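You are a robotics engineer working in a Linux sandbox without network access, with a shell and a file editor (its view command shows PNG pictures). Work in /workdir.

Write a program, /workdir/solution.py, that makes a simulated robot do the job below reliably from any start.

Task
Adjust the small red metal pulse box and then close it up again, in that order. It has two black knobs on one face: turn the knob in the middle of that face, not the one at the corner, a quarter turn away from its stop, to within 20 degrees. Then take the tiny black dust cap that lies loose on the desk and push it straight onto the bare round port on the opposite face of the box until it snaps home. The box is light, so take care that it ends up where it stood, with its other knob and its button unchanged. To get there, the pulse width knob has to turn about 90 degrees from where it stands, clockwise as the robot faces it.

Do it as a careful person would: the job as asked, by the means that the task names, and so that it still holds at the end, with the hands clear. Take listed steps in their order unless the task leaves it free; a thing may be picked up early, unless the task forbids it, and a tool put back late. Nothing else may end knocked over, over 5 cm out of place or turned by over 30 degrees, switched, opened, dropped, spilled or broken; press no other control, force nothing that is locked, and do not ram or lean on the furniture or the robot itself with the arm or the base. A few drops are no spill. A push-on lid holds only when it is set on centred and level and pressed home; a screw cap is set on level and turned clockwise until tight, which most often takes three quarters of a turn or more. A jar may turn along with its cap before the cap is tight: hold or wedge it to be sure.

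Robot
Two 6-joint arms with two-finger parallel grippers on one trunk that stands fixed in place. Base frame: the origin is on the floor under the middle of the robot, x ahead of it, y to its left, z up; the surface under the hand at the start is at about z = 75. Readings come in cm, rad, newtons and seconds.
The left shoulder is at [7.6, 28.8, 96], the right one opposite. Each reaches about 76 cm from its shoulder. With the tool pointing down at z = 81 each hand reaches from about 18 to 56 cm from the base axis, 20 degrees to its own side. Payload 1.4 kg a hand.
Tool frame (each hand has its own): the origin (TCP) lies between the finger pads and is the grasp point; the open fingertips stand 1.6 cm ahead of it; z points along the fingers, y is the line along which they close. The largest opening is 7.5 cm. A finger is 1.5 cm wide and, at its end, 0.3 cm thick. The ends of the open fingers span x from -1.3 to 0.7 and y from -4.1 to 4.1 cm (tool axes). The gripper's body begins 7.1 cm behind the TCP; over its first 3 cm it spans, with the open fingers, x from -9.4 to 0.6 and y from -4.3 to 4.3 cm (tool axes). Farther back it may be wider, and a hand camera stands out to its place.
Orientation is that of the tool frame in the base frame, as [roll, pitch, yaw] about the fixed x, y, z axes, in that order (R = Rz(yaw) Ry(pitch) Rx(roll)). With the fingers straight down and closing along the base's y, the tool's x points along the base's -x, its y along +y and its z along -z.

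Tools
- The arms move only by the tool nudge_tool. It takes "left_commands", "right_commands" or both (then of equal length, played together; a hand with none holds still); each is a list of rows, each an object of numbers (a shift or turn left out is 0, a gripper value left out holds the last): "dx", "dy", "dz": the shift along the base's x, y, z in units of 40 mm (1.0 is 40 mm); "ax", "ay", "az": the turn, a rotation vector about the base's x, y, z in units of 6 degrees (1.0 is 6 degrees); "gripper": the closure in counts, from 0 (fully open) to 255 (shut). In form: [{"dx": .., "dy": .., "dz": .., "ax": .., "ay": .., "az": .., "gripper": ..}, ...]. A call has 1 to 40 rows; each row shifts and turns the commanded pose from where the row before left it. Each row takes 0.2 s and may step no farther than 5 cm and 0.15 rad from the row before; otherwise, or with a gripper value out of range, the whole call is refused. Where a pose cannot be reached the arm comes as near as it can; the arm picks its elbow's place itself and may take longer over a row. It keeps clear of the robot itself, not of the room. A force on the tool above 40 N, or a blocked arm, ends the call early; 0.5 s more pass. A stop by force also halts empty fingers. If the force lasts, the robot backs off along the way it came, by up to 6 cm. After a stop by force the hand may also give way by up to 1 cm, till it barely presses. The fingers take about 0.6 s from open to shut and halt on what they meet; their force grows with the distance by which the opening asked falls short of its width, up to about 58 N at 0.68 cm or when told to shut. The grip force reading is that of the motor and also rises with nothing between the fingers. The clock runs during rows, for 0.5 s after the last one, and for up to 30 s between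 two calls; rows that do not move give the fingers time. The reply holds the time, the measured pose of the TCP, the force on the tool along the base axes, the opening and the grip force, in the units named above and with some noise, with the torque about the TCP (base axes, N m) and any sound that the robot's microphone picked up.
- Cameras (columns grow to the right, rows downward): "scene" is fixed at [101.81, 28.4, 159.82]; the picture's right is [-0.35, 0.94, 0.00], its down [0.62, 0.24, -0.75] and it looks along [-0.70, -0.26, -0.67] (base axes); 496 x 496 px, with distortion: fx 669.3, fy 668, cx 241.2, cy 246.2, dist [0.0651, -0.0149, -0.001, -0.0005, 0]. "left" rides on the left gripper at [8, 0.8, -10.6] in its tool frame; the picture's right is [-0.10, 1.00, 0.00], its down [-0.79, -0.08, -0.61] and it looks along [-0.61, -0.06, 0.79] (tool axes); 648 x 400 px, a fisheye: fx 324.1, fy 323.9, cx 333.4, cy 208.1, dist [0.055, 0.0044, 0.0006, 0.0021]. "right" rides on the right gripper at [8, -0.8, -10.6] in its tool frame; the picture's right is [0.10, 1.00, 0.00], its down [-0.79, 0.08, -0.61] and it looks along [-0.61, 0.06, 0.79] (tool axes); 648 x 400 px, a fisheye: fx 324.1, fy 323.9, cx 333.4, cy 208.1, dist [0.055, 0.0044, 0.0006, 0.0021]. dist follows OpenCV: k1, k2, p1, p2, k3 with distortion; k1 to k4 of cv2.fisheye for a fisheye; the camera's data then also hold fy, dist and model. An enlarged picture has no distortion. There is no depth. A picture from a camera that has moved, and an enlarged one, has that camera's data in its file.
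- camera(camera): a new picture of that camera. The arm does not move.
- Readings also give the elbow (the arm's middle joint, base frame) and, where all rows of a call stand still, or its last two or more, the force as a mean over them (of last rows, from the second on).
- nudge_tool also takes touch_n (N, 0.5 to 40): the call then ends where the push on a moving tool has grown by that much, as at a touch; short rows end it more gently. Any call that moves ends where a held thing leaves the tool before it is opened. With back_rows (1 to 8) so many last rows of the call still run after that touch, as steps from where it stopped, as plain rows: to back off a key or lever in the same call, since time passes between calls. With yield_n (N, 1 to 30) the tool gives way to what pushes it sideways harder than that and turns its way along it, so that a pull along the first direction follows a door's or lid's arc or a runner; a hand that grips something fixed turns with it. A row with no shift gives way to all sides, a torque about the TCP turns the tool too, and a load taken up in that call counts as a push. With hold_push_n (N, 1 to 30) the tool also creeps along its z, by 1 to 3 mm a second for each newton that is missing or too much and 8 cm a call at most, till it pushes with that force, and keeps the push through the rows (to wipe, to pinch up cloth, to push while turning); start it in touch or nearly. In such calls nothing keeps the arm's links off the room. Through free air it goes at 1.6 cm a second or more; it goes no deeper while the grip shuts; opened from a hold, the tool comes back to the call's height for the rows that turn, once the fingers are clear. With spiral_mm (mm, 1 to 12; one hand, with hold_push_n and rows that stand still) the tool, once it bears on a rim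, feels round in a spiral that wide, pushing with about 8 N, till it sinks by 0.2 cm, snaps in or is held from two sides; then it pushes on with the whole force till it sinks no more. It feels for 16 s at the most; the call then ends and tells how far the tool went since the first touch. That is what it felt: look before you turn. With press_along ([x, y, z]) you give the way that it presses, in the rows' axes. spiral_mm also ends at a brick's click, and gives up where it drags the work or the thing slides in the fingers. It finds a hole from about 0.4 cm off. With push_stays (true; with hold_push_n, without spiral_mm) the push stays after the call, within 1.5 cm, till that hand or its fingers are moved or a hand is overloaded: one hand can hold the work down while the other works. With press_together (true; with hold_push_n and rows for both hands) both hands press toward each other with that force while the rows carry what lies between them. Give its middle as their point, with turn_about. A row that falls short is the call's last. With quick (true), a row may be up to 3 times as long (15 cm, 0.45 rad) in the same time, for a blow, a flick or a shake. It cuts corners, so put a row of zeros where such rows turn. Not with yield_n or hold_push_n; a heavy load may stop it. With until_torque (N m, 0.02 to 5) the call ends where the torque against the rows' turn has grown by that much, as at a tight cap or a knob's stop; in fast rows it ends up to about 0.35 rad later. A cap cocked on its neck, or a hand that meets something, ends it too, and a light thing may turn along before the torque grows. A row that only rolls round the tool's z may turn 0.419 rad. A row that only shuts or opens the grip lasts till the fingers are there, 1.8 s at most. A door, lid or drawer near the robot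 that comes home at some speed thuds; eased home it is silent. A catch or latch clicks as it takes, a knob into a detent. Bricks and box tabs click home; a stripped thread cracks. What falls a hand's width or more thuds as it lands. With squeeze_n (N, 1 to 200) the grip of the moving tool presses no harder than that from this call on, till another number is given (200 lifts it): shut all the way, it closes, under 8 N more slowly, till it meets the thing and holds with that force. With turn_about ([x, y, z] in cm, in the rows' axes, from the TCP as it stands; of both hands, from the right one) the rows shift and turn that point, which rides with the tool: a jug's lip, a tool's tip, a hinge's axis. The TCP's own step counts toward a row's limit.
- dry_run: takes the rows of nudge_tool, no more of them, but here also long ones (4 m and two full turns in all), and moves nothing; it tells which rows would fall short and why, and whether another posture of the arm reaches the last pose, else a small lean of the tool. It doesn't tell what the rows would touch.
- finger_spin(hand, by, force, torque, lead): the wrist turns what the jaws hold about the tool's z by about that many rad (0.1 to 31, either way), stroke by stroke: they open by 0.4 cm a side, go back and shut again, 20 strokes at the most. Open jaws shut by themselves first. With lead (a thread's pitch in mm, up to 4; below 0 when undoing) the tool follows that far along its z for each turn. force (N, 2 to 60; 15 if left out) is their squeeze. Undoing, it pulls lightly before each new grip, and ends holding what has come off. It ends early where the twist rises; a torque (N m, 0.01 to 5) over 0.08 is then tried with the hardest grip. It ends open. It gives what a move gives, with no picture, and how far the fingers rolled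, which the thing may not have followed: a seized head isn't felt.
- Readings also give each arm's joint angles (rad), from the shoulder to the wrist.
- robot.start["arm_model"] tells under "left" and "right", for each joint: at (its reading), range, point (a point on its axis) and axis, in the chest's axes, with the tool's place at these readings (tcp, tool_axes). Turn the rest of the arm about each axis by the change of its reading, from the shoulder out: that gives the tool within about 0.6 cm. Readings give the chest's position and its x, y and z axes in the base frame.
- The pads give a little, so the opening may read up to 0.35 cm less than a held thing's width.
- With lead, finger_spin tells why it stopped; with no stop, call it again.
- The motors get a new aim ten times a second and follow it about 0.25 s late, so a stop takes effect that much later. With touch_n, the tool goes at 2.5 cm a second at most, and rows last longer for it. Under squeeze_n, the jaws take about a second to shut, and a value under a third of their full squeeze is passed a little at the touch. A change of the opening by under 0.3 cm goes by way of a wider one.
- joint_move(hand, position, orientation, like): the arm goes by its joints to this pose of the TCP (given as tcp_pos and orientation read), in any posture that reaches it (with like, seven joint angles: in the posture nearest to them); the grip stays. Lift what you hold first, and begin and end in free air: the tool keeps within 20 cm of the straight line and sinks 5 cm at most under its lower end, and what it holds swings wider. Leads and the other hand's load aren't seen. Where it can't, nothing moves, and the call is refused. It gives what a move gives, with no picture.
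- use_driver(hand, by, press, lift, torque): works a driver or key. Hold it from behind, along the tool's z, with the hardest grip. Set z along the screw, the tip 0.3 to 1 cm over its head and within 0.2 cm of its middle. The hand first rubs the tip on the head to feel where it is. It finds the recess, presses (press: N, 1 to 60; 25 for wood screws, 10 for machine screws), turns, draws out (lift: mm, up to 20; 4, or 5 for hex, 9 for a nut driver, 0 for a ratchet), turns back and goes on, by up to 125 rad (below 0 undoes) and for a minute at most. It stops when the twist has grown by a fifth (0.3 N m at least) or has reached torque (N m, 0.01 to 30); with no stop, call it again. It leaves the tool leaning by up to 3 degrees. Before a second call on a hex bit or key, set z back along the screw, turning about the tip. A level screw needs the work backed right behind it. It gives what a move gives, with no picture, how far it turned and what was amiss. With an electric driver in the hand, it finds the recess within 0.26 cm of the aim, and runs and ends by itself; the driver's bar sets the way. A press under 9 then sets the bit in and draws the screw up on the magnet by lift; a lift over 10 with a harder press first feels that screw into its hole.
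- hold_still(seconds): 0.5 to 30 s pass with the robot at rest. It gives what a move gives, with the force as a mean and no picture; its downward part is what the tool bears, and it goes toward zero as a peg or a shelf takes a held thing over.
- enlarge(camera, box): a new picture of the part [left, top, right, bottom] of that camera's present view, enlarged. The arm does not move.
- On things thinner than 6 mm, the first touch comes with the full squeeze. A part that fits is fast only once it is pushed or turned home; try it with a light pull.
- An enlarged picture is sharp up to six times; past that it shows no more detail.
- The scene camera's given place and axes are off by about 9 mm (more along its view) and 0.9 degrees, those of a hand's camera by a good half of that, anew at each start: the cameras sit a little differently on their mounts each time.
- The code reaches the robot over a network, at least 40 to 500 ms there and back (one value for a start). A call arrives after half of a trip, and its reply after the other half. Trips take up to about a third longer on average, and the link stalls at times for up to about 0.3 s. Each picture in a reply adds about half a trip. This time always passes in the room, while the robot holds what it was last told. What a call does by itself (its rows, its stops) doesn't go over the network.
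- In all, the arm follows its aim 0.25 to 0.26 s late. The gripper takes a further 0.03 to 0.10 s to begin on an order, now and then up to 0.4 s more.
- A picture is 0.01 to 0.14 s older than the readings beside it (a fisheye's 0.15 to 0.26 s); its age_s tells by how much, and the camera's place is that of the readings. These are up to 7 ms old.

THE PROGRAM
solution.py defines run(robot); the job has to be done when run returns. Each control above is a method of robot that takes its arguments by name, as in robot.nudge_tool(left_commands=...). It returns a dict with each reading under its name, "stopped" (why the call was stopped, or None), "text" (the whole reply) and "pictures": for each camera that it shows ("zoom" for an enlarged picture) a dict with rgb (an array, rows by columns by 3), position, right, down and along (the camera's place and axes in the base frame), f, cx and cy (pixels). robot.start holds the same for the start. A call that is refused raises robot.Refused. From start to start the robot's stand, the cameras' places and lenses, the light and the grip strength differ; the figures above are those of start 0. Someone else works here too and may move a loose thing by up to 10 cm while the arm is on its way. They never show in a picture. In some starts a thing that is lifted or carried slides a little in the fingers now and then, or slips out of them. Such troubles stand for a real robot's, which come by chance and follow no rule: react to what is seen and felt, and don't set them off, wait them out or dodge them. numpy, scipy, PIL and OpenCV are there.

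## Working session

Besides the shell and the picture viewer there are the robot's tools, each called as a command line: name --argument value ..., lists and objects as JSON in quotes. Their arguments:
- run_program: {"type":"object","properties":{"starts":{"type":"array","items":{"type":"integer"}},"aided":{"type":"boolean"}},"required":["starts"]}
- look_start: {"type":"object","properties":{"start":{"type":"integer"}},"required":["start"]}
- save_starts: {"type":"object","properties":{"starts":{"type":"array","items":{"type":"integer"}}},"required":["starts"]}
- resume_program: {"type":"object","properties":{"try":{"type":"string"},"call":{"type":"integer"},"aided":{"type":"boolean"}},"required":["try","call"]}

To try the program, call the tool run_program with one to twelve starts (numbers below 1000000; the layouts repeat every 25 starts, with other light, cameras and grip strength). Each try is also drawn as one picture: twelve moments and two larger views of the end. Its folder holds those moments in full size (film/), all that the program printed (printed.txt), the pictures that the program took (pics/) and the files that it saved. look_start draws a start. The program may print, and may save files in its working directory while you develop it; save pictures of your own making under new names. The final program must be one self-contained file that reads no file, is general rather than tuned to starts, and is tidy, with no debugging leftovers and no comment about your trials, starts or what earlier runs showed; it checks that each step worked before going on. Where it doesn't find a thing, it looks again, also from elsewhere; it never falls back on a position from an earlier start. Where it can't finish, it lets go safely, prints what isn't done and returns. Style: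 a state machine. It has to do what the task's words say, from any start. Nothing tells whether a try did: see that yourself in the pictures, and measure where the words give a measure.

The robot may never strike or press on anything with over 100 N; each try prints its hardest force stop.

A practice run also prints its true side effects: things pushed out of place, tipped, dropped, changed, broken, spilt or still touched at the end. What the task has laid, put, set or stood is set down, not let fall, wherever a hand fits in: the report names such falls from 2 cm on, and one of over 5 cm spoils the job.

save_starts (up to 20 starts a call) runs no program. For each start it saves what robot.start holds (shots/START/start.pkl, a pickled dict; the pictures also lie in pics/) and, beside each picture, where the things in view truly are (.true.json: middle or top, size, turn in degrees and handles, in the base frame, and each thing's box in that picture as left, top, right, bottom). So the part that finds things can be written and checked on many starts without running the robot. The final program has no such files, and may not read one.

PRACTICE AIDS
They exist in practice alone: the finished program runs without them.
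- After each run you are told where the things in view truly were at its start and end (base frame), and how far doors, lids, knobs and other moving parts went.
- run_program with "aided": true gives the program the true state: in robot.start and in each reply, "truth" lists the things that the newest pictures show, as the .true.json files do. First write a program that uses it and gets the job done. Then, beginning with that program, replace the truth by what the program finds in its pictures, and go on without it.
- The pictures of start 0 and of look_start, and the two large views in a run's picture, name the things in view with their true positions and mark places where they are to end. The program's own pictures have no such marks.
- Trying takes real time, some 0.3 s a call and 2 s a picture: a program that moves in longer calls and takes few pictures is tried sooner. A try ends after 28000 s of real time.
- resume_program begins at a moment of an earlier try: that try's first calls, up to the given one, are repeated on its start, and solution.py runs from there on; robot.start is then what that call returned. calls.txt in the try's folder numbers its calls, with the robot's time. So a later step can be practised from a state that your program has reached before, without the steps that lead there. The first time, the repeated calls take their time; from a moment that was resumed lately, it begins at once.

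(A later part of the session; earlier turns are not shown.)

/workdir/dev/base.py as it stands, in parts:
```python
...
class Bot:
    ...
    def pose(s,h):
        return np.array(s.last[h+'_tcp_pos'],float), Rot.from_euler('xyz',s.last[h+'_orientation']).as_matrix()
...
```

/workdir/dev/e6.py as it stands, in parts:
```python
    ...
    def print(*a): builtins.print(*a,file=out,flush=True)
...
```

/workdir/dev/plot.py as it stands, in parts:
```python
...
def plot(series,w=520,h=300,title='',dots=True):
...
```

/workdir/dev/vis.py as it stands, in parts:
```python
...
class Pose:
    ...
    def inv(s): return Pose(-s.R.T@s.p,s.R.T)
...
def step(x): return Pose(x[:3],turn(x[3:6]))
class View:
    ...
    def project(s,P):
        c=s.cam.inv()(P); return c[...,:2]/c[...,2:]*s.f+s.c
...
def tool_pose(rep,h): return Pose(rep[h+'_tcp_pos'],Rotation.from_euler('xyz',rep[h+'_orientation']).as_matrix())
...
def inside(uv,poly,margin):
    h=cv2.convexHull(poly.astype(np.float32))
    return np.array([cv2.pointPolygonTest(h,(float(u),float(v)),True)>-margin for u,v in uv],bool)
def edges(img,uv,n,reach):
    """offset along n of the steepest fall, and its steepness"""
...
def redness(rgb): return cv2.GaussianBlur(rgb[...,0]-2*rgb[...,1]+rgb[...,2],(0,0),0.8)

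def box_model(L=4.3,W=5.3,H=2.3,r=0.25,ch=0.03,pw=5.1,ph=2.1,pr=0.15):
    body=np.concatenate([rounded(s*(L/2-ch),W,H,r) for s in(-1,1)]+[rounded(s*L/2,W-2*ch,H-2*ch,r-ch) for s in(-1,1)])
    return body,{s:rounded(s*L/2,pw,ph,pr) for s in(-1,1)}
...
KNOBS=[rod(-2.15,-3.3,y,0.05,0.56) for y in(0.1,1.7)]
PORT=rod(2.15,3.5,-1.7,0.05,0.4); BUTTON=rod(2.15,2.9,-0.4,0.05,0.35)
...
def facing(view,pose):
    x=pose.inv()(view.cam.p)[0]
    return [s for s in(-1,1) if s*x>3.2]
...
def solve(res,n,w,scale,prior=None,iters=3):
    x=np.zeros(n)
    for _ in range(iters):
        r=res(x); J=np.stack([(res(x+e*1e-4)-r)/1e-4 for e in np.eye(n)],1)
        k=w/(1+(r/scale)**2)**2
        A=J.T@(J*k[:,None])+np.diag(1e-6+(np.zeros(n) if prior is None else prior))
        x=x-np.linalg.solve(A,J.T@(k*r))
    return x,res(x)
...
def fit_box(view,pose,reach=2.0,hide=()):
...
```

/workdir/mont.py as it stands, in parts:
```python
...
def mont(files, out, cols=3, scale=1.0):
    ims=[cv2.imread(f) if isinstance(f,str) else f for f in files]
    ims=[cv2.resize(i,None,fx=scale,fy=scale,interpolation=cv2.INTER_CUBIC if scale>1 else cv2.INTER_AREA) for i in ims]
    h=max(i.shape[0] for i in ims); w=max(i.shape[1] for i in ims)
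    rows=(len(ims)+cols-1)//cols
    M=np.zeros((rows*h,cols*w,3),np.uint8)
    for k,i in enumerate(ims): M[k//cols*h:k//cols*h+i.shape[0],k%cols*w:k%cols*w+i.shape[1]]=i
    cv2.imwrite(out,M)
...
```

run_program --starts '[0,2,4,6,12,22]' --aided true

```text
start 0: the program ran to its end; ended at 101 s after 82 calls; force stops 0; side effects: none; picture: runs/008_start0/film.png
truly, at the start (base frame, cm): pulse width knob middle [30.8, -8.0, 76.2], turned to 0.0 degrees (shut 0.0, open 270.0); pulse box fibre port middle [36.3, -9.8, 76.2], turned 90.0 degrees; green plug middle [39.0, 5.9, 75.3], turned -143.0 degrees; gate transformer board middle [32.9, -0.7, 76.4], turned -5.0 degrees; transformer wire middle [37.6, 1.5, 75.3]; transformer wire middle [37.8, 1.4, 75.3]; driver dust cap middle [41.0, 1.2, 75.8], turned -89.0 degrees; driver board middle [44.5, 1.0, 76.0], turned 1.0 degrees; pulse box dust cap middle [47.0, 10.0, 75.5], turned 180.0 degrees; red pulse box middle [33.5, -8.1, 76.1], turned 0.0 degrees; pulse rate knob middle [30.9, -6.4, 76.2], turned to 0.0 degrees (shut 0.0, open 270.0); 4A gate lead plug middle [49.8, 0.3, 75.3], turned 160.0 degrees; 3A gate lead plug middle [50.3, -1.0, 75.3], turned 137.0 degrees; 2A gate lead plug middle [52.3, -1.3, 75.3], turned -38.0 degrees; 1A gate lead plug middle [52.1, -3.0, 75.3], turned 155.0 degrees; audio jack plug middle [52.9, -3.5, 76.0], turned -5.0 degrees
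truly, at the end (base frame, cm): pulse width knob middle [30.8, -8.8, 76.2], turned to 0.0 degrees (shut 0.0, open 270.0); pulse box fibre port middle [36.3, -10.4, 76.2], turned 90.0 degrees; red pulse box middle [33.5, -8.8, 76.1], turned 0.0 degrees; pulse rate knob middle [30.8, -7.1, 76.2], turned to 0.0 degrees (shut 0.0, open 270.0); gate transformer board middle [32.9, -0.7, 76.4], turned -5.0 degrees; transformer wire middle [37.8, 1.4, 75.3]; transformer wire middle [37.6, 1.5, 75.3]; driver dust cap middle [41.0, 1.2, 75.8], turned -89.0 degrees; green plug middle [39.0, 5.9, 75.3], turned -143.0 degrees; driver board middle [44.5, 1.0, 76.0], turned 1.0 degrees; 3A gate lead plug middle [50.3, -1.0, 75.3], turned 137.0 degrees; 4A gate lead plug middle [49.8, 0.3, 75.3], turned 160.0 degrees; 1A gate lead plug middle [52.1, -3.0, 75.3], turned 155.0 degrees; audio jack plug middle [52.9, -3.5, 76.0], turned -5.0 degrees; 2A gate lead plug middle [52.3, -1.3, 75.3], turned -38.0 degrees; white phono tail middle [54.4, -7.6, 75.5]
truly, parts that move: pulse width knob turns from 0 (shut) to 270 (open) degrees: 0 at the start, 0 to 0 on the way, 0 at the end; pulse rate knob turns from 0 (shut) to 270 (open) degrees: 0 at the start, 0 to 0 on the way, 0 at the end; pulse box power button slides from 0 (shut) to 2 (open) mm: -0 at the start, -0 to -0 on the way, -0 at the end

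start 2: the program ran to its end; ended at 126 s after 100 calls; force stops 0; side effects: none; picture: runs/008_start2/film.png
truly, at the start (base frame, cm): pulse width knob middle [35.8, -8.0, 76.2], turned to 0.0 degrees (shut 0.0, open 270.0); pulse box fibre port middle [41.3, -9.8, 76.2], turned 90.0 degrees; red pulse box middle [38.5, -8.1, 76.1], turned 0.0 degrees; pulse box power button middle [41.0, -8.5, 76.2], slid to -0.0 (shut 0.0, open 0.2); pulse rate knob middle [35.9, -6.4, 76.2], turned to 0.0 degrees (shut 0.0, open 270.0); gate transformer board middle [37.9, -0.7, 76.4], turned -5.0 degrees; transformer wire middle [42.8, 1.4, 75.3]; transformer wire middle [42.6, 1.5, 75.3]; driver dust cap middle [46.0, 1.2, 75.8], turned -89.0 degrees; driver board middle [49.5, 1.0, 76.0], turned 1.0 degrees; green plug middle [44.0, 5.9, 75.3], turned -143.0 degrees; white phono tail middle [59.4, -7.6, 75.5]; audio jack plug middle [57.9, -3.5, 76.0], turned -5.0 degrees; yellow-ringed fibre plug middle [62.4, -12.4, 75.8], turned 96.0 degrees; white phono plug middle [59.5, -3.5, 75.9], turned -26.0 degrees; black audio lead middle [61.5, -8.4, 75.2]
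truly, at the end (base frame, cm): pulse width knob middle [35.8, -8.1, 76.2], turned to 0.0 degrees (shut 0.0, open 270.0); pulse box fibre port middle [39.6, -3.8, 76.2], turned 156.0 degrees; red pulse box middle [36.9, -5.7, 76.1], turned 66.0 degrees; pulse rate knob middle [34.3, -7.5, 76.2], turned to 0.0 degrees (shut 0.0, open 270.0); pulse box power button middle [38.3, -3.5, 76.2], slid to -0.0 (shut 0.0, open 0.2); gate transformer board middle [37.9, -0.7, 76.4], turned -5.0 degrees; transformer wire middle [42.8, 1.4, 75.3]; transformer wire middle [42.6, 1.5, 75.3]; driver dust cap middle [46.0, 1.2, 75.8], turned -89.0 degrees; green plug middle [44.0, 5.9, 75.3], turned -143.0 degrees; driver board middle [49.5, 1.0, 76.0], turned 1.0 degrees; 3A gate lead plug middle [55.3, -1.0, 75.3], turned 137.0 degrees; 4A gate lead plug middle [54.8, 0.3, 75.3], turned 160.0 degrees; 1A gate lead plug middle [57.1, -3.0, 75.3], turned 155.0 degrees; audio jack plug middle [57.9, -3.5, 76.0], turned -5.0 degrees; 2A gate lead plug middle [57.3, -1.3, 75.3], turned -38.0 degrees
truly, parts that move: pulse width knob turns from 0 (shut) to 270 (open) degrees: 0 at the start, 0 to 0 on the way, 0 at the end; pulse box power button slides from 0 (shut) to 2 (open) mm: -0 at the start, -0 to -0 on the way, -0 at the end; pulse rate knob turns from 0 (shut) to 270 (open) degrees: 0 at the start, 0 to 0 on the way, 0 at the end

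start 4: the program ran to its end; ended at 130 s after 98 calls; force stops 0; side effects: none; picture: runs/008_start4/film.png
truly, at the start (base frame, cm): pulse width knob middle [35.8, -13.0, 76.2], turned to 0.0 degrees (shut 0.0, open 270.0); pulse box fibre port middle [41.3, -14.8, 76.2], turned 90.0 degrees; green plug middle [44.0, 0.9, 75.3], turned -143.0 degrees; gate transformer board middle [37.9, -5.7, 76.4], turned -5.0 degrees; transformer wire middle [42.6, -3.5, 75.3]; transformer wire middle [42.8, -3.6, 75.3]; driver dust cap middle [46.0, -3.8, 75.8], turned -89.0 degrees; pulse rate knob middle [35.9, -11.4, 76.2], turned to 0.0 degrees (shut 0.0, open 270.0); pulse box dust cap middle [52.0, 5.0, 75.5], turned 180.0 degrees; driver board middle [49.5, -4.0, 76.0], turned 1.0 degrees; red pulse box middle [38.5, -13.1, 76.1], turned 0.0 degrees; 4A gate lead plug middle [54.8, -4.7, 75.3], turned 160.0 degrees; 3A gate lead plug middle [55.3, -6.0, 75.3], turned 137.0 degrees; 2A gate lead plug middle [57.3, -6.3, 75.3], turned -38.0 degrees; 1A gate lead plug middle [57.1, -8.0, 75.3], turned 155.0 degrees; audio jack plug middle [57.9, -8.5, 76.0], turned -5.0 degrees
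truly, at the end (base frame, cm): pulse width knob middle [34.6, -13.7, 76.2], turned to 0.0 degrees (shut 0.0, open 270.0); pulse box fibre port middle [40.1, -15.4, 76.2], turned 90.0 degrees; red pulse box middle [37.3, -13.8, 76.1], turned 0.0 degrees; pulse rate knob middle [34.6, -12.1, 76.2], turned to 0.0 degrees (shut 0.0, open 270.0); gate transformer board middle [37.9, -5.7, 76.4], turned -5.0 degrees; transformer wire middle [42.8, -3.6, 75.3]; transformer wire middle [42.6, -3.5, 75.3]; driver dust cap middle [46.0, -3.8, 75.8], turned -89.0 degrees; green plug middle [44.0, 0.9, 75.3], turned -143.0 degrees; driver board middle [49.5, -4.0, 76.0], turned 1.0 degrees; 3A gate lead plug middle [55.3, -6.0, 75.3], turned 137.0 degrees; 4A gate lead plug middle [54.8, -4.7, 75.3], turned 160.0 degrees; 1A gate lead plug middle [57.1, -8.0, 75.3], turned 155.0 degrees; audio jack plug middle [57.9, -8.5, 76.0], turned -5.0 degrees; black twist tie middle [58.5, -13.1, 75.5]; 2A gate lead plug middle [57.3, -6.3, 75.3], turned -38.0 degrees
truly, parts that move: pulse width knob turns from 0 (shut) to 270 (open) degrees: 0 at the start, 0 to 0 on the way, 0 at the end; pulse rate knob turns from 0 (shut) to 270 (open) degrees: 0 at the start, 0 to 0 on the way, 0 at the end; pulse box power button slides from 0 (shut) to 2 (open) mm: -0 at the start, -0 to -0 on the way, -0 at the end

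start 6: the program ran to its end; ended at 130 s after 77 calls; force stops 0; side effects: none; picture: runs/008_start6/film.png
truly, at the start (base frame, cm): pulse width knob middle [30.8, -8.0, 76.2], turned to 0.0 degrees (shut 0.0, open 270.0); pulse box fibre port middle [36.3, -9.8, 76.2], turned 90.0 degrees; green plug middle [39.0, 5.9, 75.3], turned -143.0 degrees; gate transformer board middle [32.9, -0.7, 76.4], turned -5.0 degrees; transformer wire middle [37.6, 1.5, 75.3]; transformer wire middle [37.8, 1.4, 75.3]; driver dust cap middle [41.0, 1.2, 75.8], turned -89.0 degrees; pulse box dust cap middle [47.0, 10.0, 75.5], turned 180.0 degrees; driver board middle [44.5, 1.0, 76.0], turned 1.0 degrees; pulse rate knob middle [30.9, -6.4, 76.2], turned to 0.0 degrees (shut 0.0, open 270.0); red pulse box middle [33.5, -8.1, 76.1], turned 0.0 degrees; pulse box power button middle [36.0, -8.5, 76.2], slid to -0.0 (shut 0.0, open 0.2); number 4 gate lead middle [59.0, 2.7, 75.2]; driver power lead middle [59.2, 2.8, 75.2]; number 2 gate lead middle [59.1, 1.6, 75.3]; number 3 gate lead middle [59.6, 1.1, 75.3]
truly, at the end (base frame, cm): pulse width knob middle [30.6, -8.2, 76.2], turned to 0.0 degrees (shut 0.0, open 270.0); pulse box fibre port middle [36.1, -9.8, 76.2], turned 90.0 degrees; red pulse box middle [33.3, -8.2, 76.1], turned 0.0 degrees; pulse rate knob middle [30.6, -6.5, 76.2], turned to 0.0 degrees (shut 0.0, open 270.0); gate transformer board middle [32.9, -0.7, 76.4], turned -5.0 degrees; transformer wire middle [37.8, 1.4, 75.3]; transformer wire middle [37.6, 1.5, 75.3]; driver dust cap middle [41.0, 1.2, 75.8], turned -89.0 degrees; driver board middle [44.5, 1.0, 76.0], turned 1.0 degrees; green plug middle [39.0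, 5.9, 75.3], turned -143.0 degrees; 3A gate lead plug middle [50.3, -1.0, 75.3], turned 137.0 degrees; 1A gate lead plug middle [52.1, -3.0, 75.3], turned 155.0 degrees; audio jack plug middle [52.9, -3.5, 76.0], turned -5.0 degrees; 2A gate lead plug middle [52.3, -1.3, 75.3], turned -38.0 degrees; white phono tail middle [54.4, -7.6, 75.5]; red phono tail middle [54.6, -7.4, 75.5]
truly, parts that move: pulse width knob turns from 0 (shut) to 270 (open) degrees: 0 at the start, 0 to 0 on the way, 0 at the end; pulse rate knob turns from 0 (shut) to 270 (open) degrees: 0 at the start, 0 to 0 on the way, 0 at the end; pulse box power button slides from 0 (shut) to 2 (open) mm: -0 at the start, -0 to -0 on the way, -0 at the end

start 12: the program ran to its end; ended at 123 s after 72 calls; force stops 0; side effects: none; picture: runs/008_start12/film.png
truly, at the start (base frame, cm): pulse width knob middle [30.8, -8.0, 76.2], turned to 0.0 degrees (shut 0.0, open 270.0); pulse box fibre port middle [36.3, -9.8, 76.2], turned 90.0 degrees; pulse box power button middle [36.0, -8.5, 76.2], slid to -0.0 (shut 0.0, open 0.2); red pulse box middle [33.5, -8.1, 76.1], turned 0.0 degrees; pulse rate knob middle [30.9, -6.4, 76.2], turned to 0.0 degrees (shut 0.0, open 270.0); green plug middle [39.0, 5.9, 75.3], turned -143.0 degrees; gate transformer board middle [32.9, -0.7, 76.4], turned -5.0 degrees; transformer wire middle [37.6, 1.5, 75.3]; transformer wire middle [37.8, 1.4, 75.3]; driver dust cap middle [41.0, 1.2, 75.8], turned -89.0 degrees; pulse box dust cap middle [47.0, 10.0, 75.5], turned 180.0 degrees; driver board middle [44.5, 1.0, 76.0], turned 1.0 degrees; yellow-ringed fibre plug middle [57.4, -12.4, 75.8], turned 96.0 degrees; 4A gate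 lead plug middle [49.8, 0.3, 75.3], turned 160.0 degrees; 3A gate lead plug middle [50.3, -1.0, 75.3], turned 137.0 degrees; black audio lead middle [56.5, -8.4, 75.2]
truly, at the end (base frame, cm): pulse width knob middle [31.6, -8.0, 76.2], turned to 0.0 degrees (shut 0.0, open 270.0); pulse box fibre port middle [37.2, -9.3, 76.2], turned 94.0 degrees; red pulse box middle [34.3, -7.8, 76.1], turned 4.0 degrees; pulse rate knob middle [31.5, -6.4, 76.2], turned to 0.0 degrees (shut 0.0, open 270.0); pulse box power button middle [36.8, -8.0, 76.2], slid to -0.0 (shut 0.0, open 0.2); gate transformer board middle [32.9, -0.7, 76.4], turned -5.0 degrees; transformer wire middle [37.8, 1.4, 75.3]; transformer wire middle [37.6, 1.5, 75.3]; driver dust cap middle [41.0, 1.2, 75.8], turned -89.0 degrees; green plug middle [39.0, 5.9, 75.3], turned -143.0 degrees; driver board middle [44.5, 1.0, 76.0], turned 1.0 degrees; 3A gate lead plug middle [50.3, -1.0, 75.3], turned 137.0 degrees; 4A gate lead plug middle [49.8, 0.3, 75.3], turned 160.0 degrees; 1A gate lead plug middle [52.1, -3.0, 75.3], turned 155.0 degrees; audio jack plug middle [52.9, -3.5, 76.0], turned -5.0 degrees; 2A gate lead plug middle [52.3, -1.3, 75.3], turned -38.0 degrees
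truly, parts that move: pulse width knob turns from 0 (shut) to 270 (open) degrees: 0 at the start, 0 to 0 on the way, 0 at the end; pulse box power button slides from 0 (shut) to 2 (open) mm: -0 at the start, -0 to -0 on the way, -0 at the end; pulse rate knob turns from 0 (shut) to 270 (open) degrees: 0 at the start, 0 to 0 on the way, 0 at the end

start 22: the program ran to its end; ended at 153 s after 94 calls; force stops 16, the hardest at 40 N; side effects: none; picture: runs/008_start22/film.png
truly, at the start (base frame, cm): pulse width knob middle [35.8, -8.0, 76.2], turned to 0.0 degrees (shut 0.0, open 270.0); pulse box fibre port middle [41.3, -9.8, 76.2], turned 90.0 degrees; pulse rate knob middle [35.9, -6.4, 76.2], turned to 0.0 degrees (shut 0.0, open 270.0); red pulse box middle [38.5, -8.1, 76.1], turned 0.0 degrees; pulse box power button middle [41.0, -8.5, 76.2], slid to -0.0 (shut 0.0, open 0.2); gate transformer board middle [37.9, -0.7, 76.4], turned -5.0 degrees; green plug middle [44.0, 5.9, 75.3], turned -143.0 degrees; transformer wire middle [42.6, 1.5, 75.3]; transformer wire middle [42.8, 1.4, 75.3]; driver dust cap middle [46.0, 1.2, 75.8], turned -89.0 degrees; pulse box dust cap middle [52.0, 10.0, 75.5], turned 180.0 degrees; driver board middle [49.5, 1.0, 76.0], turned 1.0 degrees; 4A gate lead plug middle [54.8, 0.3, 75.3], turned 160.0 degrees; 3A gate lead plug middle [55.3, -1.0, 75.3], turned 137.0 degrees; black twist tie middle [58.5, -8.1, 75.5]; audio jack plug middle [57.9, -3.5, 76.0], turned -5.0 degrees
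truly, at the end (base frame, cm): pulse width knob middle [37.0, -8.2, 76.2], turned to 0.0 degrees (shut 0.0, open 270.0); pulse box fibre port middle [42.5, -9.7, 76.2], turned 92.0 degrees; red pulse box middle [39.7, -8.1, 76.1], turned 2.0 degrees; pulse rate knob middle [36.9, -6.6, 76.2], turned to 0.0 degrees (shut 0.0, open 270.0); pulse box power button middle [42.2, -8.5, 76.2], slid to -0.0 (shut 0.0, open 0.2); gate transformer board middle [37.9, -0.7, 76.4], turned -5.0 degrees; transformer wire middle [42.8, 1.4, 75.3]; transformer wire middle [42.6, 1.5, 75.3]; driver dust cap middle [46.0, 1.2, 75.8], turned -89.0 degrees; green plug middle [44.0, 5.9, 75.3], turned -143.0 degrees; driver board middle [49.5, 1.0, 76.0], turned 1.0 degrees; 3A gate lead plug middle [55.3, -1.0, 75.3], turned 137.0 degrees; 4A gate lead plug middle [54.8, 0.3, 75.3], turned 160.0 degrees; 1A gate lead plug middle [57.1, -3.0, 75.3], turned 155.0 degrees; audio jack plug middle [57.9, -3.5, 76.0], turned -5.0 degrees; black twist tie middle [58.5, -8.1, 75.5]
truly, parts that move: pulse width knob turns from 0 (shut) to 270 (open) degrees: 0 at the start, 0 to 0 on the way, 0 at the end; pulse rate knob turns from 0 (shut) to 270 (open) degrees: 0 at the start, 0 to 0 on the way, 0 at the end; pulse box power button slides from 0 (shut) to 2 (open) mm: -0 at the start, -0 to -0 on the way, -0 at the end
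```

```bash
cd /workdir; for s in 2 22; do echo == $s; cut -c1-190 runs/008_start$s/out.txt | grep -v '^STOP' | uniq | head -38; done; grep -h '>>' runs/008_start{0,4,6,12}/out.txt | cut -c1-200| sort | uniq -c
```

```text
== 2
   >> left hand out of reach, approached as far as the arm can: row 7 (row 7: joint 4 at its end (1 is at the shoulder); short by 2.0 cm and 0.0 rad)
   >> left hand out of reach, approached as far as the arm can: row 1 (row 1: joint 4 at its end (1 is at the shoulder); short by 0.8 cm and 0.087 rad)
   >> left hand out of reach, approached as far as the arm can: row 1 (row 1: joint 4 at its end (1 is at the shoulder); short by 0.5 cm and 0.052 rad)
   >> left hand out of reach, approached as far as the arm can: row 1 (row 1: joint 4 at its end (1 is at the shoulder); short by 0.4 cm and 0.052 rad)
   >> left hand out of reach, approached as far as the arm can: row 1 (row 1: joint 4 at its end (1 is at the shoulder); short by 1.1 cm and 0.07 rad)
   >> left hand out of reach, approached as far as the arm can: row 1 (row 1: joint 4 at its end (1 is at the shoulder); short by 0.9 cm and 0.07 rad)
   >> left hand out of reach, approached as far as the arm can: row 1 (row 1: joint 4 at its end (1 is at the shoulder); short by 0.6 cm and 0.087 rad)
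left 7 t 16.4 p [52.03 10.5  82.79] err [ 0.03  0.5  -0.71] rot [-1.7 -3.8  0. ] F [1.5, 0.4, -2.9] w 2.49 0.0 q [21 74 21 81 90 21]
   >> left hand out of reach, approached as far as the arm can: row 1 (row 1: joint 4 at its end (1 is at the shoulder); short by 0.7 cm and 0.035 rad)
   >> left hand out of reach, approached as far as the arm can: row 1 (row 1: joint 4 at its end (1 is at the shoulder); short by 0.6 cm and 0.017 rad)
   >> left hand out of reach, approached as far as the arm can: row 1 (row 1: joint 4 at its end (1 is at the shoulder); short by 0.7 cm and 0.035 rad)
   >> left hand out of reach, approached as far as the arm can: row 1 (row 1: joint 4 at its end (1 is at the shoulder); short by 1.2 cm and 0.052 rad)
   >> left hand out of reach, approached as far as the arm can: row 1 (row 1: joint 4 at its end (1 is at the shoulder); short by 1.4 cm and 0.07 rad)
   >> left hand out of reach, approached as far as the arm can: row 1 (row 1: joint 4 at its end (1 is at the shoulder); short by 1.3 cm and 0.07 rad)
   >> left hand out of reach, approached as far as the arm can: row 1 (row 1: joint 4 at its end (1 is at the shoulder); short by 1.2 cm and 0.017 rad)
   >> left hand out of reach, approached as far as the arm can: row 1 (row 1: joint 4 at its end (1 is at the shoulder); short by 0.8 cm and 0.07 rad)
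left 7 t 23.9 p [51.9  10.11 81.07] err [-0.1   0.11  0.57] rot [-1.4 -3.   0.2] F [3.6, -0.4, -2.5] w 2.49 0.1 q [21 77 20 80 90 22]
   >> left hand out of reach, approached as far as the arm can: row 1 (row 1: joint 4 at its end (1 is at the shoulder); short by 0.7 cm and 0.017 rad)
   >> left hand out of reach, approached as far as the arm can: row 1 (row 1: joint 4 at its end (1 is at the shoulder); short by 1.4 cm and 0.035 rad)
   >> left hand out of reach, approached as far as the arm can: row 1 (row 1: joint 4 at its end (1 is at the shoulder); short by 1.2 cm and 0.035 rad)
   >> left hand out of reach, approached as far as the arm can: row 1 (row 1: joint 4 at its end (1 is at the shoulder); short by 1.3 cm and 0.0 rad)
   >> left hand out of reach, approached as far as the arm can: row 1 (row 1: joint 4 at its end (1 is at the shoulder); short by 1.1 cm and 0.017 rad)
   >> left hand out of reach, approached as far as the arm can: row 1 (row 1: joint 4 at its end (1 is at the shoulder); short by 0.8 cm and 0.035 rad)
   >> left hand out of reach, approached as far as the arm can: row 1 (row 1: joint 4 at its end (1 is at the shoulder); short by 0.7 cm and 0.035 rad)
left 7 t 31.7 p [50.99 10.35 78.84] err [-1.01  0.35  0.04] rot [-0.2 -0.1 -0. ] F [0.9, 0.7, -2.4] w 2.49 0.0 q [22 79 21 80 90 22]
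   >> left hand out of reach, approached as far as the arm can: row 1 (row 1: joint 4 at its end (1 is at the shoulder); short by 1.1 cm and 0.0 rad)
right 2 t 39.6 p [38.18 -8.02 83.09] err [-0.02  0.08 -0.01] rot [ 0.1  0.2 -0. ] F [-1.2, -1.5, 1.8] w 7.5 0.1 q [31 41 84 56 90 31]
<[37.985 -6.858 76.194] [ 2.7  1.  -1.1]> 0.8032359480857849
right 4 t 44.1 p [37.84 -6.89 78.21] err [0.139 0.01  0.012] rot [-0.   0.1 -0.2] F [2.6, 2.7, -0.8] w 7.5 0.0 q [31 45 88 46 87 33]
right 2 t 46.0 p [37.63 -6.79 77.29] err [-0.071  0.11   0.092] rot [ 0.2 -0.2  0.2] F [3.6, 2.0, -0.2] w 7.5 0.1 q [32 46 89 44 87 32]
right 1 t 54.9 p [38.25 -8.42 81.28] err [-0.007  0.062  0.185] rot [-0.4  0.   0. ] F [0.9, 1.1, 0.7] w 5.21 46.7 q [16 53 81 65 59 68]
left 3 t 69.2 p [34.85 -1.76 85.13] err [ 0.036 -0.045 -0.032] rot [-0.1 -0.1 -0.2] F [-1.6, 2.8, 2.1] w 1.89 0.0 q [ 50  16 142 -33  82 -66]
k <[-10.268   1.554   2.31 ] [61.9 81.9 54.3]> 0.8605802059173584
left 2 t 72.7 p [34.29 -4.56 81.93] err [ 0.099 -0.034  0.017] rot [ 0.  -0.   0.4] F [1.8, -0.7, -0.1] w 1.89 0.1 q [  56   36  146  -64   88 -100]
k <[-6.677 -0.031  0.281] [85.3 58.7 85.8]> 0.8360977172851562
left 3 t 77.3 p [34.58 -5.   81.5 ] err [ 0.074 -0.016  0.129] rot [-0.  -0.1  0.2] F [-0.8, 0.2, -1.2] w 1.89 0.0 q [ 54  32 142 -57  86 -57]
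k <[-6.072  0.009  0.013] [52.7 77.8 52.9]> 0.7065991163253784
   >> stopped in row 19 (right hand): the held thing left the tool; the commanded pose is now the measured one
== 22
   >> left hand out of reach, approached as far as the arm can: row 7 (row 7: joint 4 at its end (1 is at the shoulder); short by 1.8 cm and 0.0 rad)
   >> left hand out of reach, approached as far as the arm can: row 1 (row 1: joint 4 at its end (1 is at the shoulder); short by 0.7 cm and 0.07 rad)
   >> left hand out of reach, approached as far as the arm can: row 1 (row 1: joint 4 at its end (1 is at the shoulder); short by 0.7 cm and 0.052 rad)
   >> stops so far: 1, the hardest at 40 N
   >> stopped in row 2 (left hand): the force on the tool passed its limit at 40 N (the readings are from after the stop); the commanded pose is now the measured one
   >> left hand out of reach, approached as far as the arm can: row 1 (row 1: the arm can't take that pose from this posture; short by 0.5 cm and 0.0 rad)
   >> stops so far: 1, the hardest at 40 N
   >> left hand out of reach, approached as far as the arm can: row 1 (row 1: the arm can't take that pose from this posture; short by 1.3 cm and 0.035 rad)
   >> stops so far: 2, the hardest at 40 N
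   >> stopped in row 2 (left hand): the force on the tool passed its limit at 40 N (the readings are from after the stop); the commanded pose is now the measured one
   >> left hand out of reach, approached as far as the arm can: row 2 (row 2: the arm can't take that pose from this posture; short by 1.5 cm and 0.017 rad)
   >> stops so far: 3, the hardest at 40 N
   >> stopped in row 3 (left hand): the force on the tool passed its limit at 40 N (the readings are from after the stop); the commanded pose is now the measured one
   >> left hand out of reach, approached as far as the arm can: row 2 (row 2: the arm can't take that pose from this posture; short by 1.6 cm and 0.017 rad)
   >> stops so far: 4, the hardest at 40 N
   >> stopped in row 3 (left hand): the force on the tool passed its limit at 40 N (the readings are from after the stop); the commanded pose is now the measured one
   >> left hand out of reach, approached as far as the arm can: row 2 (row 2: the arm can't take that pose from this posture; short by 1.7 cm and 0.017 rad)
   >> stops so far: 4, the hardest at 40 N
left 7 t 21.9 p [52.59 10.51 78.97] err [ 0.59  0.51 -4.53] rot [-1.3 -3.9 -0.1] F [-27.6, 10.7, -2.9] w 2.53 0.0 q [21 76 26 74 90 21]
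   >> left hand out of reach, approached as far as the arm can: row 1 (row 1: the arm can't take that pose from this posture; short by 1.7 cm and 0.07 rad)
   >> stops so far: 5, the hardest at 40 N
   >> stopped in row 1 (left hand): the force on the tool passed its limit at 40 N (the readings are from after the stop); the commanded pose is now the measured one
   >> left hand out of reach, approached as far as the arm can: row 1 (row 1: the arm can't take that pose from this posture; short by 0.7 cm and 0.017 rad)
   >> stops so far: 5, the hardest at 40 N
   >> left hand out of reach, approached as far as the arm can: row 1 (row 1: the arm can't take that pose from this posture; short by 1.5 cm and 0.052 rad)
   >> stops so far: 6, the hardest at 40 N
   >> stopped in row 1 (left hand): the force on the tool passed its limit at 40 N (the readings are from after the stop); the commanded pose is now the measured one
   >> left hand out of reach, approached as far as the arm can: row 1 (row 1: the arm can't take that pose from this posture; short by 1.0 cm and 0.0 rad)
   >> stops so far: 6, the hardest at 40 N
   >> left hand out of reach, approached as far as the arm can: row 1 (row 1: the arm can't take that pose from this posture; short by 0.7 cm and 0.017 rad)
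   >> stops so far: 7, the hardest at 40 N
   >> stopped in row 2 (left hand): the force on the tool passed its limit at 40 N (the readings are from after the stop); the commanded pose is now the measured one
   >> left hand out of reach, approached as far as the arm can: row 1 (row 1: the arm can't take that pose from this posture; short by 0.8 cm and 0.0 rad)
   >> stops so far: 8, the hardest at 40 N
   >> stopped in row 2 (left hand): the force on the tool passed its limit at 40 N (the readings are from after the stop); the commanded pose is now the measured one
   >> left hand out of reach, approached as far as the arm can: row 1 (row 1: the arm can't take that pose from this posture; short by 1.0 cm and 0.017 rad)
   >> stops so far: 9, the hardest at 40 N
   >> stopped in row 2 (left hand): the force on the tool passed its limit at 40 N (the readings are from after the stop); the commanded pose is now the measured one
      1    >> left hand out of reach, approached as far as the arm can: row 1 (row 1: joint 4 at its end (1 is at the shoulder); short by 1.1 cm and 0.0 rad)
      1    >> left hand out of reach, approached as far as the arm can: row 1 (row 1: joint 4 at its end (1 is at the shoulder); short by 1.2 cm and 0.017 rad)
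      2    >> left hand out of reach, approached as far as the arm can: row 1 (row 1: joint 4 at its end (1 is at the shoulder); short by 1.3 cm and 0.0 rad)
      1    >> left hand out of reach, approached as far as the arm can: row 1 (row 1: joint 4 at its end (1 is at the shoulder); short by 1.4 cm and 0.0 rad)
      1    >> left hand out of reach, approached as far as the arm can: row 1 (row 1: joint 4 at its end (1 is at the shoulder); short by 1.4 cm and 0.017 rad)
      1    >> left hand out of reach, approached as far as the arm can: row 1 (row 1: joint 4 at its end (1 is at the shoulder); short by 1.7 cm and 0.017 rad)
      1    >> left hand out of reach, approached as far as the arm can: row 1 (row 1: joint 4 at its end (1 is at the shoulder); short by 1.8 cm and 0.017 rad)
      1    >> left hand out of reach, approached as far as the arm can: row 1 (row 1: joint 4 at its end (1 is at the shoulder); short by 1.9 cm and 0.017 rad)
      1    >> left hand out of reach, approached as far as the arm can: row 1 (row 1: joint 4 at its end (1 is at the shoulder); short by 2.0 cm and 0.017 rad)
      1    >> left hand out of reach, approached as far as the arm can: row 1 (row 1: the arm can't take that pose from this posture; short by 1.2 cm and 0.017 rad)
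      6    >> left hand out of reach, approached as far as the arm can: row 1 (row 1: the arm can't take that pose from this posture; short by 1.3 cm and 0.0 rad)
      3    >> left hand out of reach, approached as far as the arm can: row 1 (row 1: the arm can't take that pose from this posture; short by 1.4 cm and 0.0 rad)
      1    >> left hand out of reach, approached as far as the arm can: row 1 (row 1: the arm can't take that pose from this posture; short by 1.4 cm and 0.017 rad)
      2    >> left hand out of reach, approached as far as the arm can: row 1 (row 1: the arm can't take that pose from this posture; short by 1.5 cm and 0.0 rad)
      1    >> left hand out of reach, approached as far as the arm can: row 1 (row 1: the arm can't take that pose from this posture; short by 1.6 cm and 0.0 rad)
      1    >> left hand out of reach, approached as far as the arm can: row 5 (row 5: joint 4 at its end (1 is at the shoulder); short by 0.4 cm and 0.0 rad)
      5    >> stopped in row 1 (right hand): the force on the tool changed by as much as was asked; the commanded pose now lies on the row's line, as far along as the tool got
```

```bash
cd /workdir
cat > dev/load.py <<'E'
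import pickle,glob,json,cv2,numpy as np
from vis import *
np.set_printoptions(precision=3,suppress=True,linewidth=200)
def load(run):
    L=pickle.load(open(run+'/log.pkl','rb')); F=sorted(glob.glob(run+'/pics/*_zoom.png'),key=lambda f:int(f.split('/')[-1].split('_')[0]))
    out={}
    for l,f in zip(L,F):
        pic=json.load(open(f[:-3]+'json')); pic['rgb']=cv2.imread(f)[...,::-1]
        l['view']=View(pic,Pose(*l['mount'])); l['tool']={h:tool_pose(l['last'],h) for h in('left','right')}; l['file']=f
        out[l['tag']]=l
    return out
E
cat > an.py <<'E'
import sys; sys.path.insert(0,'dev')
from load import *; from mont import mont
DOWN=np.diag([-1.,1,-1]); D=[]
for s in (0,2,4,6,12,22):
    L=load(f'runs/008_start{s}'); print('==',s)
    G=Pose([-.3,0,1.0],DOWN).inv()
    for t in 'pre held kr kr2 pr pr2'.split():
        p,sc,rms=fit_box(L[t]['view'],G); print(t,G.inv()@p,round(sc,2),round(rms,2),L[t]['last']['right_width'],L[t]['last']['right_grip_force'])
        if sc>.5: D.append((s,t,L[t]['view'],p)); L[t]['p']=p
    for t in 'kl0 kl1 kl2 pl0 pl1 pl2'.split():
        if 'p' not in L[t[0]+'r']: continue
        g=L[t]['tool']['left'].inv()@L[t]['tool']['right']@L[t[0]+'r']['p']
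        p,sc,rms=fit_box(L[t]['view'],g)
        if t[2]=='0' or sc<0.6: print(t,g.inv()@p,round(sc,2),round(rms,2))
        if sc>.5: D.append((s,t,L[t]['view'],p))
pickle.dump(D,open('/tmp/D.pkl','wb'))
E
python3 an.py
```

```text
== 0
pre <[-0.267  0.028 -0.029] [ 0.3 -0.2 -0.1]> 0.83 0.58 7.5 0.1
held <[-0.285 -0.013 -0.017] [ 0.4 -0.1 -0.1]> 0.68 0.62 5.28 58.1
kr <[-0.277 -0.02  -0.031] [ 0.2 -0.2 -0.3]> 0.82 0.56 5.28 58.0
kr2 <[-0.278 -0.019 -0.031] [ 0.2 -0.2 -0.3]> 0.82 0.56 5.28 57.8
pr <[-0.395 -0.019 -0.273] [ 0.1 -0.9 -0.1]> 0.74 0.62 5.28 57.9
pr2 <[-0.395 -0.02  -0.276] [ 0.  -0.8 -0.1]> 0.76 0.59 5.28 58.0
kl0 <[-0.366 -0.481  1.295] [-1.9 -0.3  0.4]> 0.84 0.52
pl0 <[0.649 0.689 1.043] [3.  1.4 0. ]> 0.83 0.41
== 2
pre <[ 0.155 -0.356 -0.02 ] [-0.1  0.1 -0.1]> 0.77 0.61 7.5 0.1
held <[0.154 0.548 0.053] [ 0.3 -0.1  0.5]> 0.64 0.64 5.27 49.7
kr <[ 0.513  0.563 -1.498] [ 0.4 -2.8  0.5]> 0.79 0.59 5.21 46.7
kr2 <[ 0.512  0.563 -1.497] [ 0.4 -2.8  0.5]> 0.8 0.58 5.21 47.0
pr <[-1.433  2.344 -1.993] [ 2.3 -5.5  4. ]> 0.09 0.98 0.0 38.2
pr2 <[-1.382  2.224 -2.132] [-0.2 -5.3  1.8]> 0.1 0.78 0.0 38.4
kl0 <[ 1.337 -1.578  0.596] [-5.5 -4.4  0.8]> 0.86 0.47
== 4
pre <[-0.302 -0.279 -0.313] [-0.2 -0.2  0. ]> 0.82 0.6 7.5 0.0
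held <[-0.346 -0.154 -0.303] [-0.  -0.3  0.5]> 0.72 0.6 5.27 57.6
kr <[-0.343 -0.155 -0.313] [-0.2 -0.4  0.4]> 0.88 0.52 5.27 57.9
kr2 <[-0.342 -0.154 -0.314] [-0.2 -0.4  0.4]> 0.86 0.51 5.27 58.0
pr <[-0.353 -0.153 -0.315] [ 0.  -0.   0.5]> 0.8 0.55 5.27 58.5
pr2 <[-0.354 -0.154 -0.314] [-0.  -0.   0.5]> 0.79 0.54 5.27 57.7
kl0 <[-0.992  0.699 -0.176] [-6.7 -0.5 -6.6]> 0.89 0.48
pl0 <[-0.483  0.806 -0.132] [  5.4 -10.    4.9]> 0.25 0.73
pl1 <[-1.473  1.459  0.189] [ 7.1  0.6 -3.7]> 0.39 0.39
pl2 <[-1.445  1.624  0.238] [ 7.1  0.7 -5. ]> 0.38 0.43
== 6
pre <[ 0.185  0.015 -0.433] [-0.1 -0.3  0. ]> 0.75 0.62 7.48 0.0
held <[ 0.095 -0.515 -0.4  ] [-0.5 -0.1 -1.1]> 0.64 0.63 5.29 58.3
kr <[ 0.097 -0.522 -0.413] [-0.7 -0.2 -1.3]> 0.87 0.53 5.29 58.3
kr2 <[ 0.095 -0.522 -0.415] [-0.7 -0.2 -1.2]> 0.88 0.53 5.29 57.1
pr <[ 0.084 -0.517 -0.409] [-0.5  0.1 -1. ]> 0.65 0.58 5.29 58.0
pr2 <[ 0.083 -0.517 -0.412] [-0.4  0.2 -1. ]> 0.66 0.61 5.29 58.3
kl0 <[1.514 0.174 0.435] [ 1.3 -2.7 -4.9]> 0.62 0.8
pl0 <[-1.948  1.518 -0.236] [ 1.8 -7.1  1. ]> 0.44 0.61
pl1 <[-1.922  1.863 -0.164] [ 1.9 -7.6 -0.4]> 0.44 0.56
pl2 <[-1.879  1.932 -0.1  ] [ 1.8 -7.2 -0.4]> 0.46 0.53
== 12
pre <[ 0.329 -0.046 -0.029] [ 0.3 -0.1 -0.1]> 0.77 0.58 7.5 0.1
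held <[ 0.304 -0.833  0.074] [-0.2  0.1  0.3]> 0.67 0.57 5.25 57.8
kr <[ 0.311 -0.835  0.064] [-0.2 -0.   0.3]> 0.79 0.58 5.25 58.2
kr2 <[ 0.312 -0.834  0.064] [-0.2 -0.   0.3]> 0.8 0.57 5.25 57.5
pr <[ 0.524 -0.833 -0.329] [-0.2  0.9  0.2]> 0.82 0.57 5.25 57.9
pr2 <[ 0.523 -0.834 -0.329] [-0.2  1.   0.1]> 0.83 0.56 5.25 58.8
kl0 <[-0.699 -0.424  0.453] [-0.3 -4.3  2.6]> 0.88 0.49
pl0 <[1.514 1.559 0.814] [0.4 2.3 2.3]> 0.68 0.5
pl1 <[1.472 1.668 0.695] [0.3 3.4 1.9]> 0.57 0.51
== 22
pre <[ 0.17  -0.196  0.16 ] [ 0.3 -0.3  0.1]> 0.83 0.6 7.5 0.1
held <[0.182 0.093 0.167] [ 0.3 -0.4  0.1]> 0.7 0.65 5.26 51.7
kr <[0.197 0.089 0.151] [ 0.2 -0.6  0.1]> 0.76 0.61 5.26 52.0
kr2 <[0.201 0.09  0.15 ] [ 0.1 -0.6  0.1]> 0.77 0.61 5.26 52.4
pr <[0.179 0.087 0.162] [-0.  -0.1 -0. ]> 0.69 0.61 5.26 51.4
pr2 <[0.183 0.089 0.156] [ 0.  -0.1  0. ]> 0.68 0.59 5.26 52.3
kl0 <[ 0.556 -1.168  1.958] [-0.6 -7.7  3.7]> 0.76 0.58
pl0 <[0.882 0.515 1.967] [0.7 5.6 4.1]> 0.71 0.45
pl1 <[1.025 0.902 1.985] [1.2 5.7 3.8]> 0.55 0.42
pl2 <[1.256 1.267 1.878] [ 0.8  3.3 -4. ]> 0.43 0.55
```

```bash
cd /workdir
cat > dev/bundle.py <<'E'
from load import *
from scipy.optimize import least_squares
def outline_ix(view,pose,pts,gap=5):
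    uv=view.project(pose(pts)); k=cv2.convexHull(uv.astype(np.float32),returnPoints=False)[:,0]; k=np.r_[k,k[0]]
    d=np.diff(uv[k],axis=0); l=np.linalg.norm(d,axis=1)+1e-9; s=np.r_[0,np.cumsum(l)]
    t=np.arange(gap/2,s[-1],gap); i=np.searchsorted(s,t)-1; a=((t-s[i])/l[i])[:,None]
    return k[i],k[i+1],a, np.c_[d[i,1],-d[i,0]]/l[i,None]
def gn(res_list,nshape,nloc,shape,prior_loc,scale,prior_shape=1e-3):
    """res_list: functions f(shape,loc)->(r,w). returns shape step, local steps"""
    n=nshape+nloc*len(res_list); A=np.zeros((n,n)); b=np.zeros(n); tot=[]
    for k,f in enumerate(res_list):
        r,w=f(shape,np.zeros(nloc))
        J=np.stack([(f(shape+e*1e-4,np.zeros(nloc))[0]-r)/1e-4 for e in np.eye(nshape)]+[(f(shape,e*1e-4)[0]-r)/1e-4 for e in np.eye(nloc)],1)
        ww=w/(1+(r/scale)**2)**2; ix=np.r_[:nshape,nshape+k*nloc:nshape+(k+1)*nloc]
        A[np.ix_(ix,ix)]+=J.T@(J*ww[:,None]); b[ix]+=J.T@(ww*r); tot.append(np.abs(r)[w>0.5])
    A+=np.diag(np.r_[np.full(nshape,prior_shape),np.tile(prior_loc,len(res_list))])
    x=-np.linalg.solve(A,b); return x[:nshape],x[nshape:].reshape(-1,nloc),np.median(np.concatenate(tot))
E
cat > an.py <<'E'
import sys; sys.path.insert(0,'dev')
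from bundle import *
D=[d for d in pickle.load(open('/tmp/D.pkl','rb')) if not(d[0] in(6,12,22) and d[1][1]=='l') and d[1] not in('kr','pr')]
names='L H r ch pw ph pr bias'.split(); sh=np.array([4.3,2.3,.25,.03,5.1,2.1,.15,0.])
model=lambda s:box_model(**dict(zip(names[:-1],s)))
P=[d[3] for d in D]; RED=[redness(d[2].rgb) for d in D]
for it in range(8):
    F=[]
    for (s,t,v,_),p,red in zip(D,P,RED):
        body,panel=model(sh); parts=[(0,)+outline_ix(v,p,body)]+[(k,)+outline_ix(v,p,panel[k]) for k in facing(v,p)]
        def pts(s,parts=parts):
            body,panel=model(s); return np.concatenate([(panel[k] if k else body)[i]*(1-a)+(panel[k] if k else body)[j]*a for k,i,j,a,n in parts])
        N=np.concatenate([n*(-1 if k else 1) for k,i,j,a,n in parts]); uv=v.project(p(pts(sh)))
        d,g=edges(red,uv,N,4); w=np.clip(g/6-.4,0,1); sides=facing(v,p)
        for o in (KNOBS if -1 in sides else [])+([PORT,BUTTON] if 1 in sides else []): w*=~inside(uv,v.project(p(o)),3)
        Q=uv+N*d[:,None]
        F.append(lambda s,x,v=v,p=p,pts=pts,Q=Q,N=N,w=w:(((v.project((p@step(x))(pts(s)))-Q)*N).sum(1)+s[-1],w))
    ds,dx,med=gn(F,len(sh),6,sh,np.full(6,1e-3),0.8)
    sh=sh+ds; P=[p@step(x) for p,x in zip(P,dx)]; print(dict(zip(names,sh.round(3).tolist())),round(med,3))
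pickle.dump([(d[0],d[1],d[2],p) for d,p in zip(D,P)],open('/tmp/D2.pkl','wb'))
E
python3 an.py | tail -3
```

```text
{'L': 4.343, 'H': 2.263, 'r': 0.234, 'ch': 0.017, 'pw': 5.188, 'ph': 2.157, 'pr': 0.097, 'bias': 1.401} 0.154
{'L': 4.343, 'H': 2.263, 'r': 0.234, 'ch': 0.017, 'pw': 5.188, 'ph': 2.156, 'pr': 0.091, 'bias': 1.394} 0.153
{'L': 4.342, 'H': 2.263, 'r': 0.234, 'ch': 0.017, 'pw': 5.188, 'ph': 2.156, 'pr': 0.088, 'bias': 1.389} 0.153
```

```bash
cd /workdir; cat > an2.py <<'E'
import sys; sys.path.insert(0,'dev')
from bundle import *; from plot import plot; from mont import mont
D=pickle.load(open('/tmp/D2.pkl','rb'))
ims=[]
# profiles across the rim and the plain silhouette
for s,t,v,p in [d for d in D if d[1] in('kl1','kr2') and d[0] in (0,2,4)]:
    lin=(v.rgb/255)**2.2; ser=[]
    if t=='kl1': A,B,dirn=np.array([-2.15,2.65,-.7]),np.array([-2.15,2.65,.7]),None; A,B=np.array([-2.17,.5,-1.13]),np.array([-2.17,2.,-1.13])
    else: A,B=np.array([2.17,-.8,1.13]),np.array([2.17,2,1.13])
    uv=v.project(p(np.linspace(A,B,60))); d=uv[-1]-uv[0]; n=np.array([d[1],-d[0]])/np.linalg.norm(d)
    if (uv[0]-v.project(p.p))@n<0: n=-n
    tt=np.arange(-12,12,.5); P=uv[:,None]+n*tt[:,None]
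    pr=np.stack([map_coordinates(v.rgb[...,c],[P[...,1],P[...,0]],order=1).mean(0) for c in range(3)],1)
    pl=(pr/255)**2.2; m=pl@[1,-2,1]; m0=pr@[1,-2,1]
    ims.append(plot([(tt,pr[:,2]),(tt,pr[:,0]),(tt,pr[:,1]),(tt,m0),(tt,m/m.max()*m0.max())],w=400,h=240,title=f'{s} {t}'))
mont(ims,'v/a.png',3)
E
python3 an2.py
```

```text
(no output)
```

View /workdir/v/a.png

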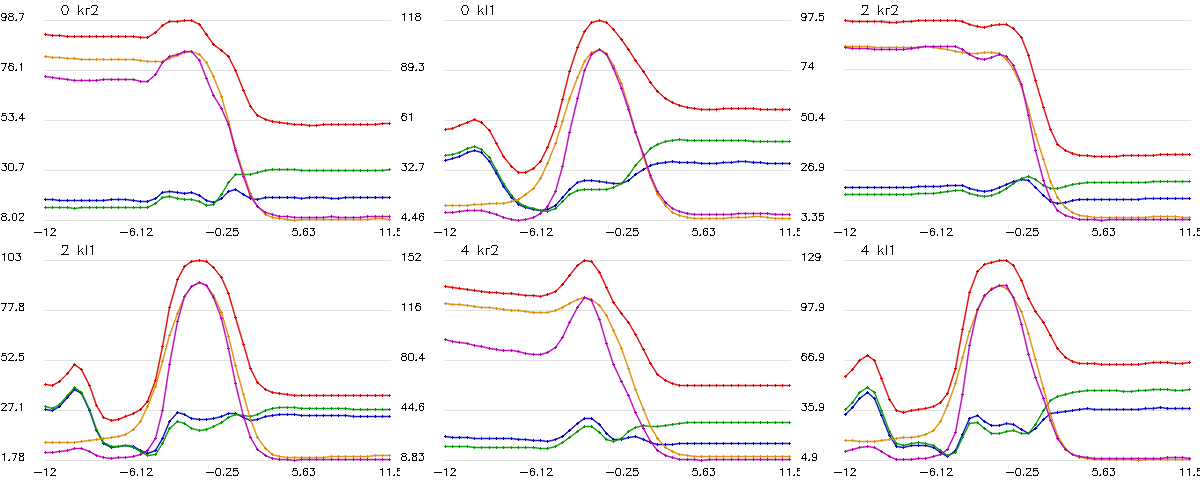

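```bash
cd /workdir; sed -i 's/+s\[-1\],w))/+0*s[-1],w))/' an.py; python3 an.py | tail -1; cat > an2.py <<'E'
import sys; sys.path.insert(0,'dev')
from bundle import *; from mont import mont
D=pickle.load(open('/tmp/D2.pkl','rb'))
def rect(v,p,x,y0,y1,z0,z1,s=200):
    Y,Z=np.meshgrid(np.arange(y1,y0,-1/s),np.arange(z1,z0,-1/s)); uv=v.project(p(np.stack([np.full_like(Y,x),Y,Z],-1))).astype('f4')
    im=cv2.remap(v.rgb,uv[...,0],uv[...,1],cv2.INTER_CUBIC); return im
def fin(im,y1,z1,s=200):
    im=(255*np.clip(im[...,::-1]/np.percentile(im,99.5),0,1)**.6).astype('u1').copy()
    for y in np.arange(-3,3,.5):
        u=int(round((y1-y)*s)); cv2.line(im,(u,0),(u,im.shape[0]),(0,255,0),1); cv2.putText(im,'%.1f'%y,(u+2,12),0,.4,(0,255,255))
    for z in np.arange(-1,1.1,.5):
        u=int(round((z1-z)*s)); cv2.line(im,(0,u),(im.shape[1],u),(0,255,0),1)
    return im
ims=[]
for x in(-3.1,-3.2):
  for sel in('kl','r'):
    S=[rect(v,p,x,-.7,2.4,-.7,.8,160) for s,t,v,p in D if (t[:2]=='kl' if sel=='kl' else t[1]!='l')]
    ims.append(fin(np.median(S,0),2.4,.8,160))
for x in(3.4,3.5):
    S=[rect(v,p,x,-2.5,0.6,-.7,.8,160) for s,t,v,p in D if t[:2]=='pl']; ims.append(fin(np.median(S,0),.6,.8,160))
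mont(ims,'v/a.png',2)
E
python3 an2.py
```

```text
{'L': 4.334, 'H': 2.258, 'r': 0.223, 'ch': -0.032, 'pw': 5.173, 'ph': 2.112, 'pr': 0.06, 'bias': 0.0} 0.159
```

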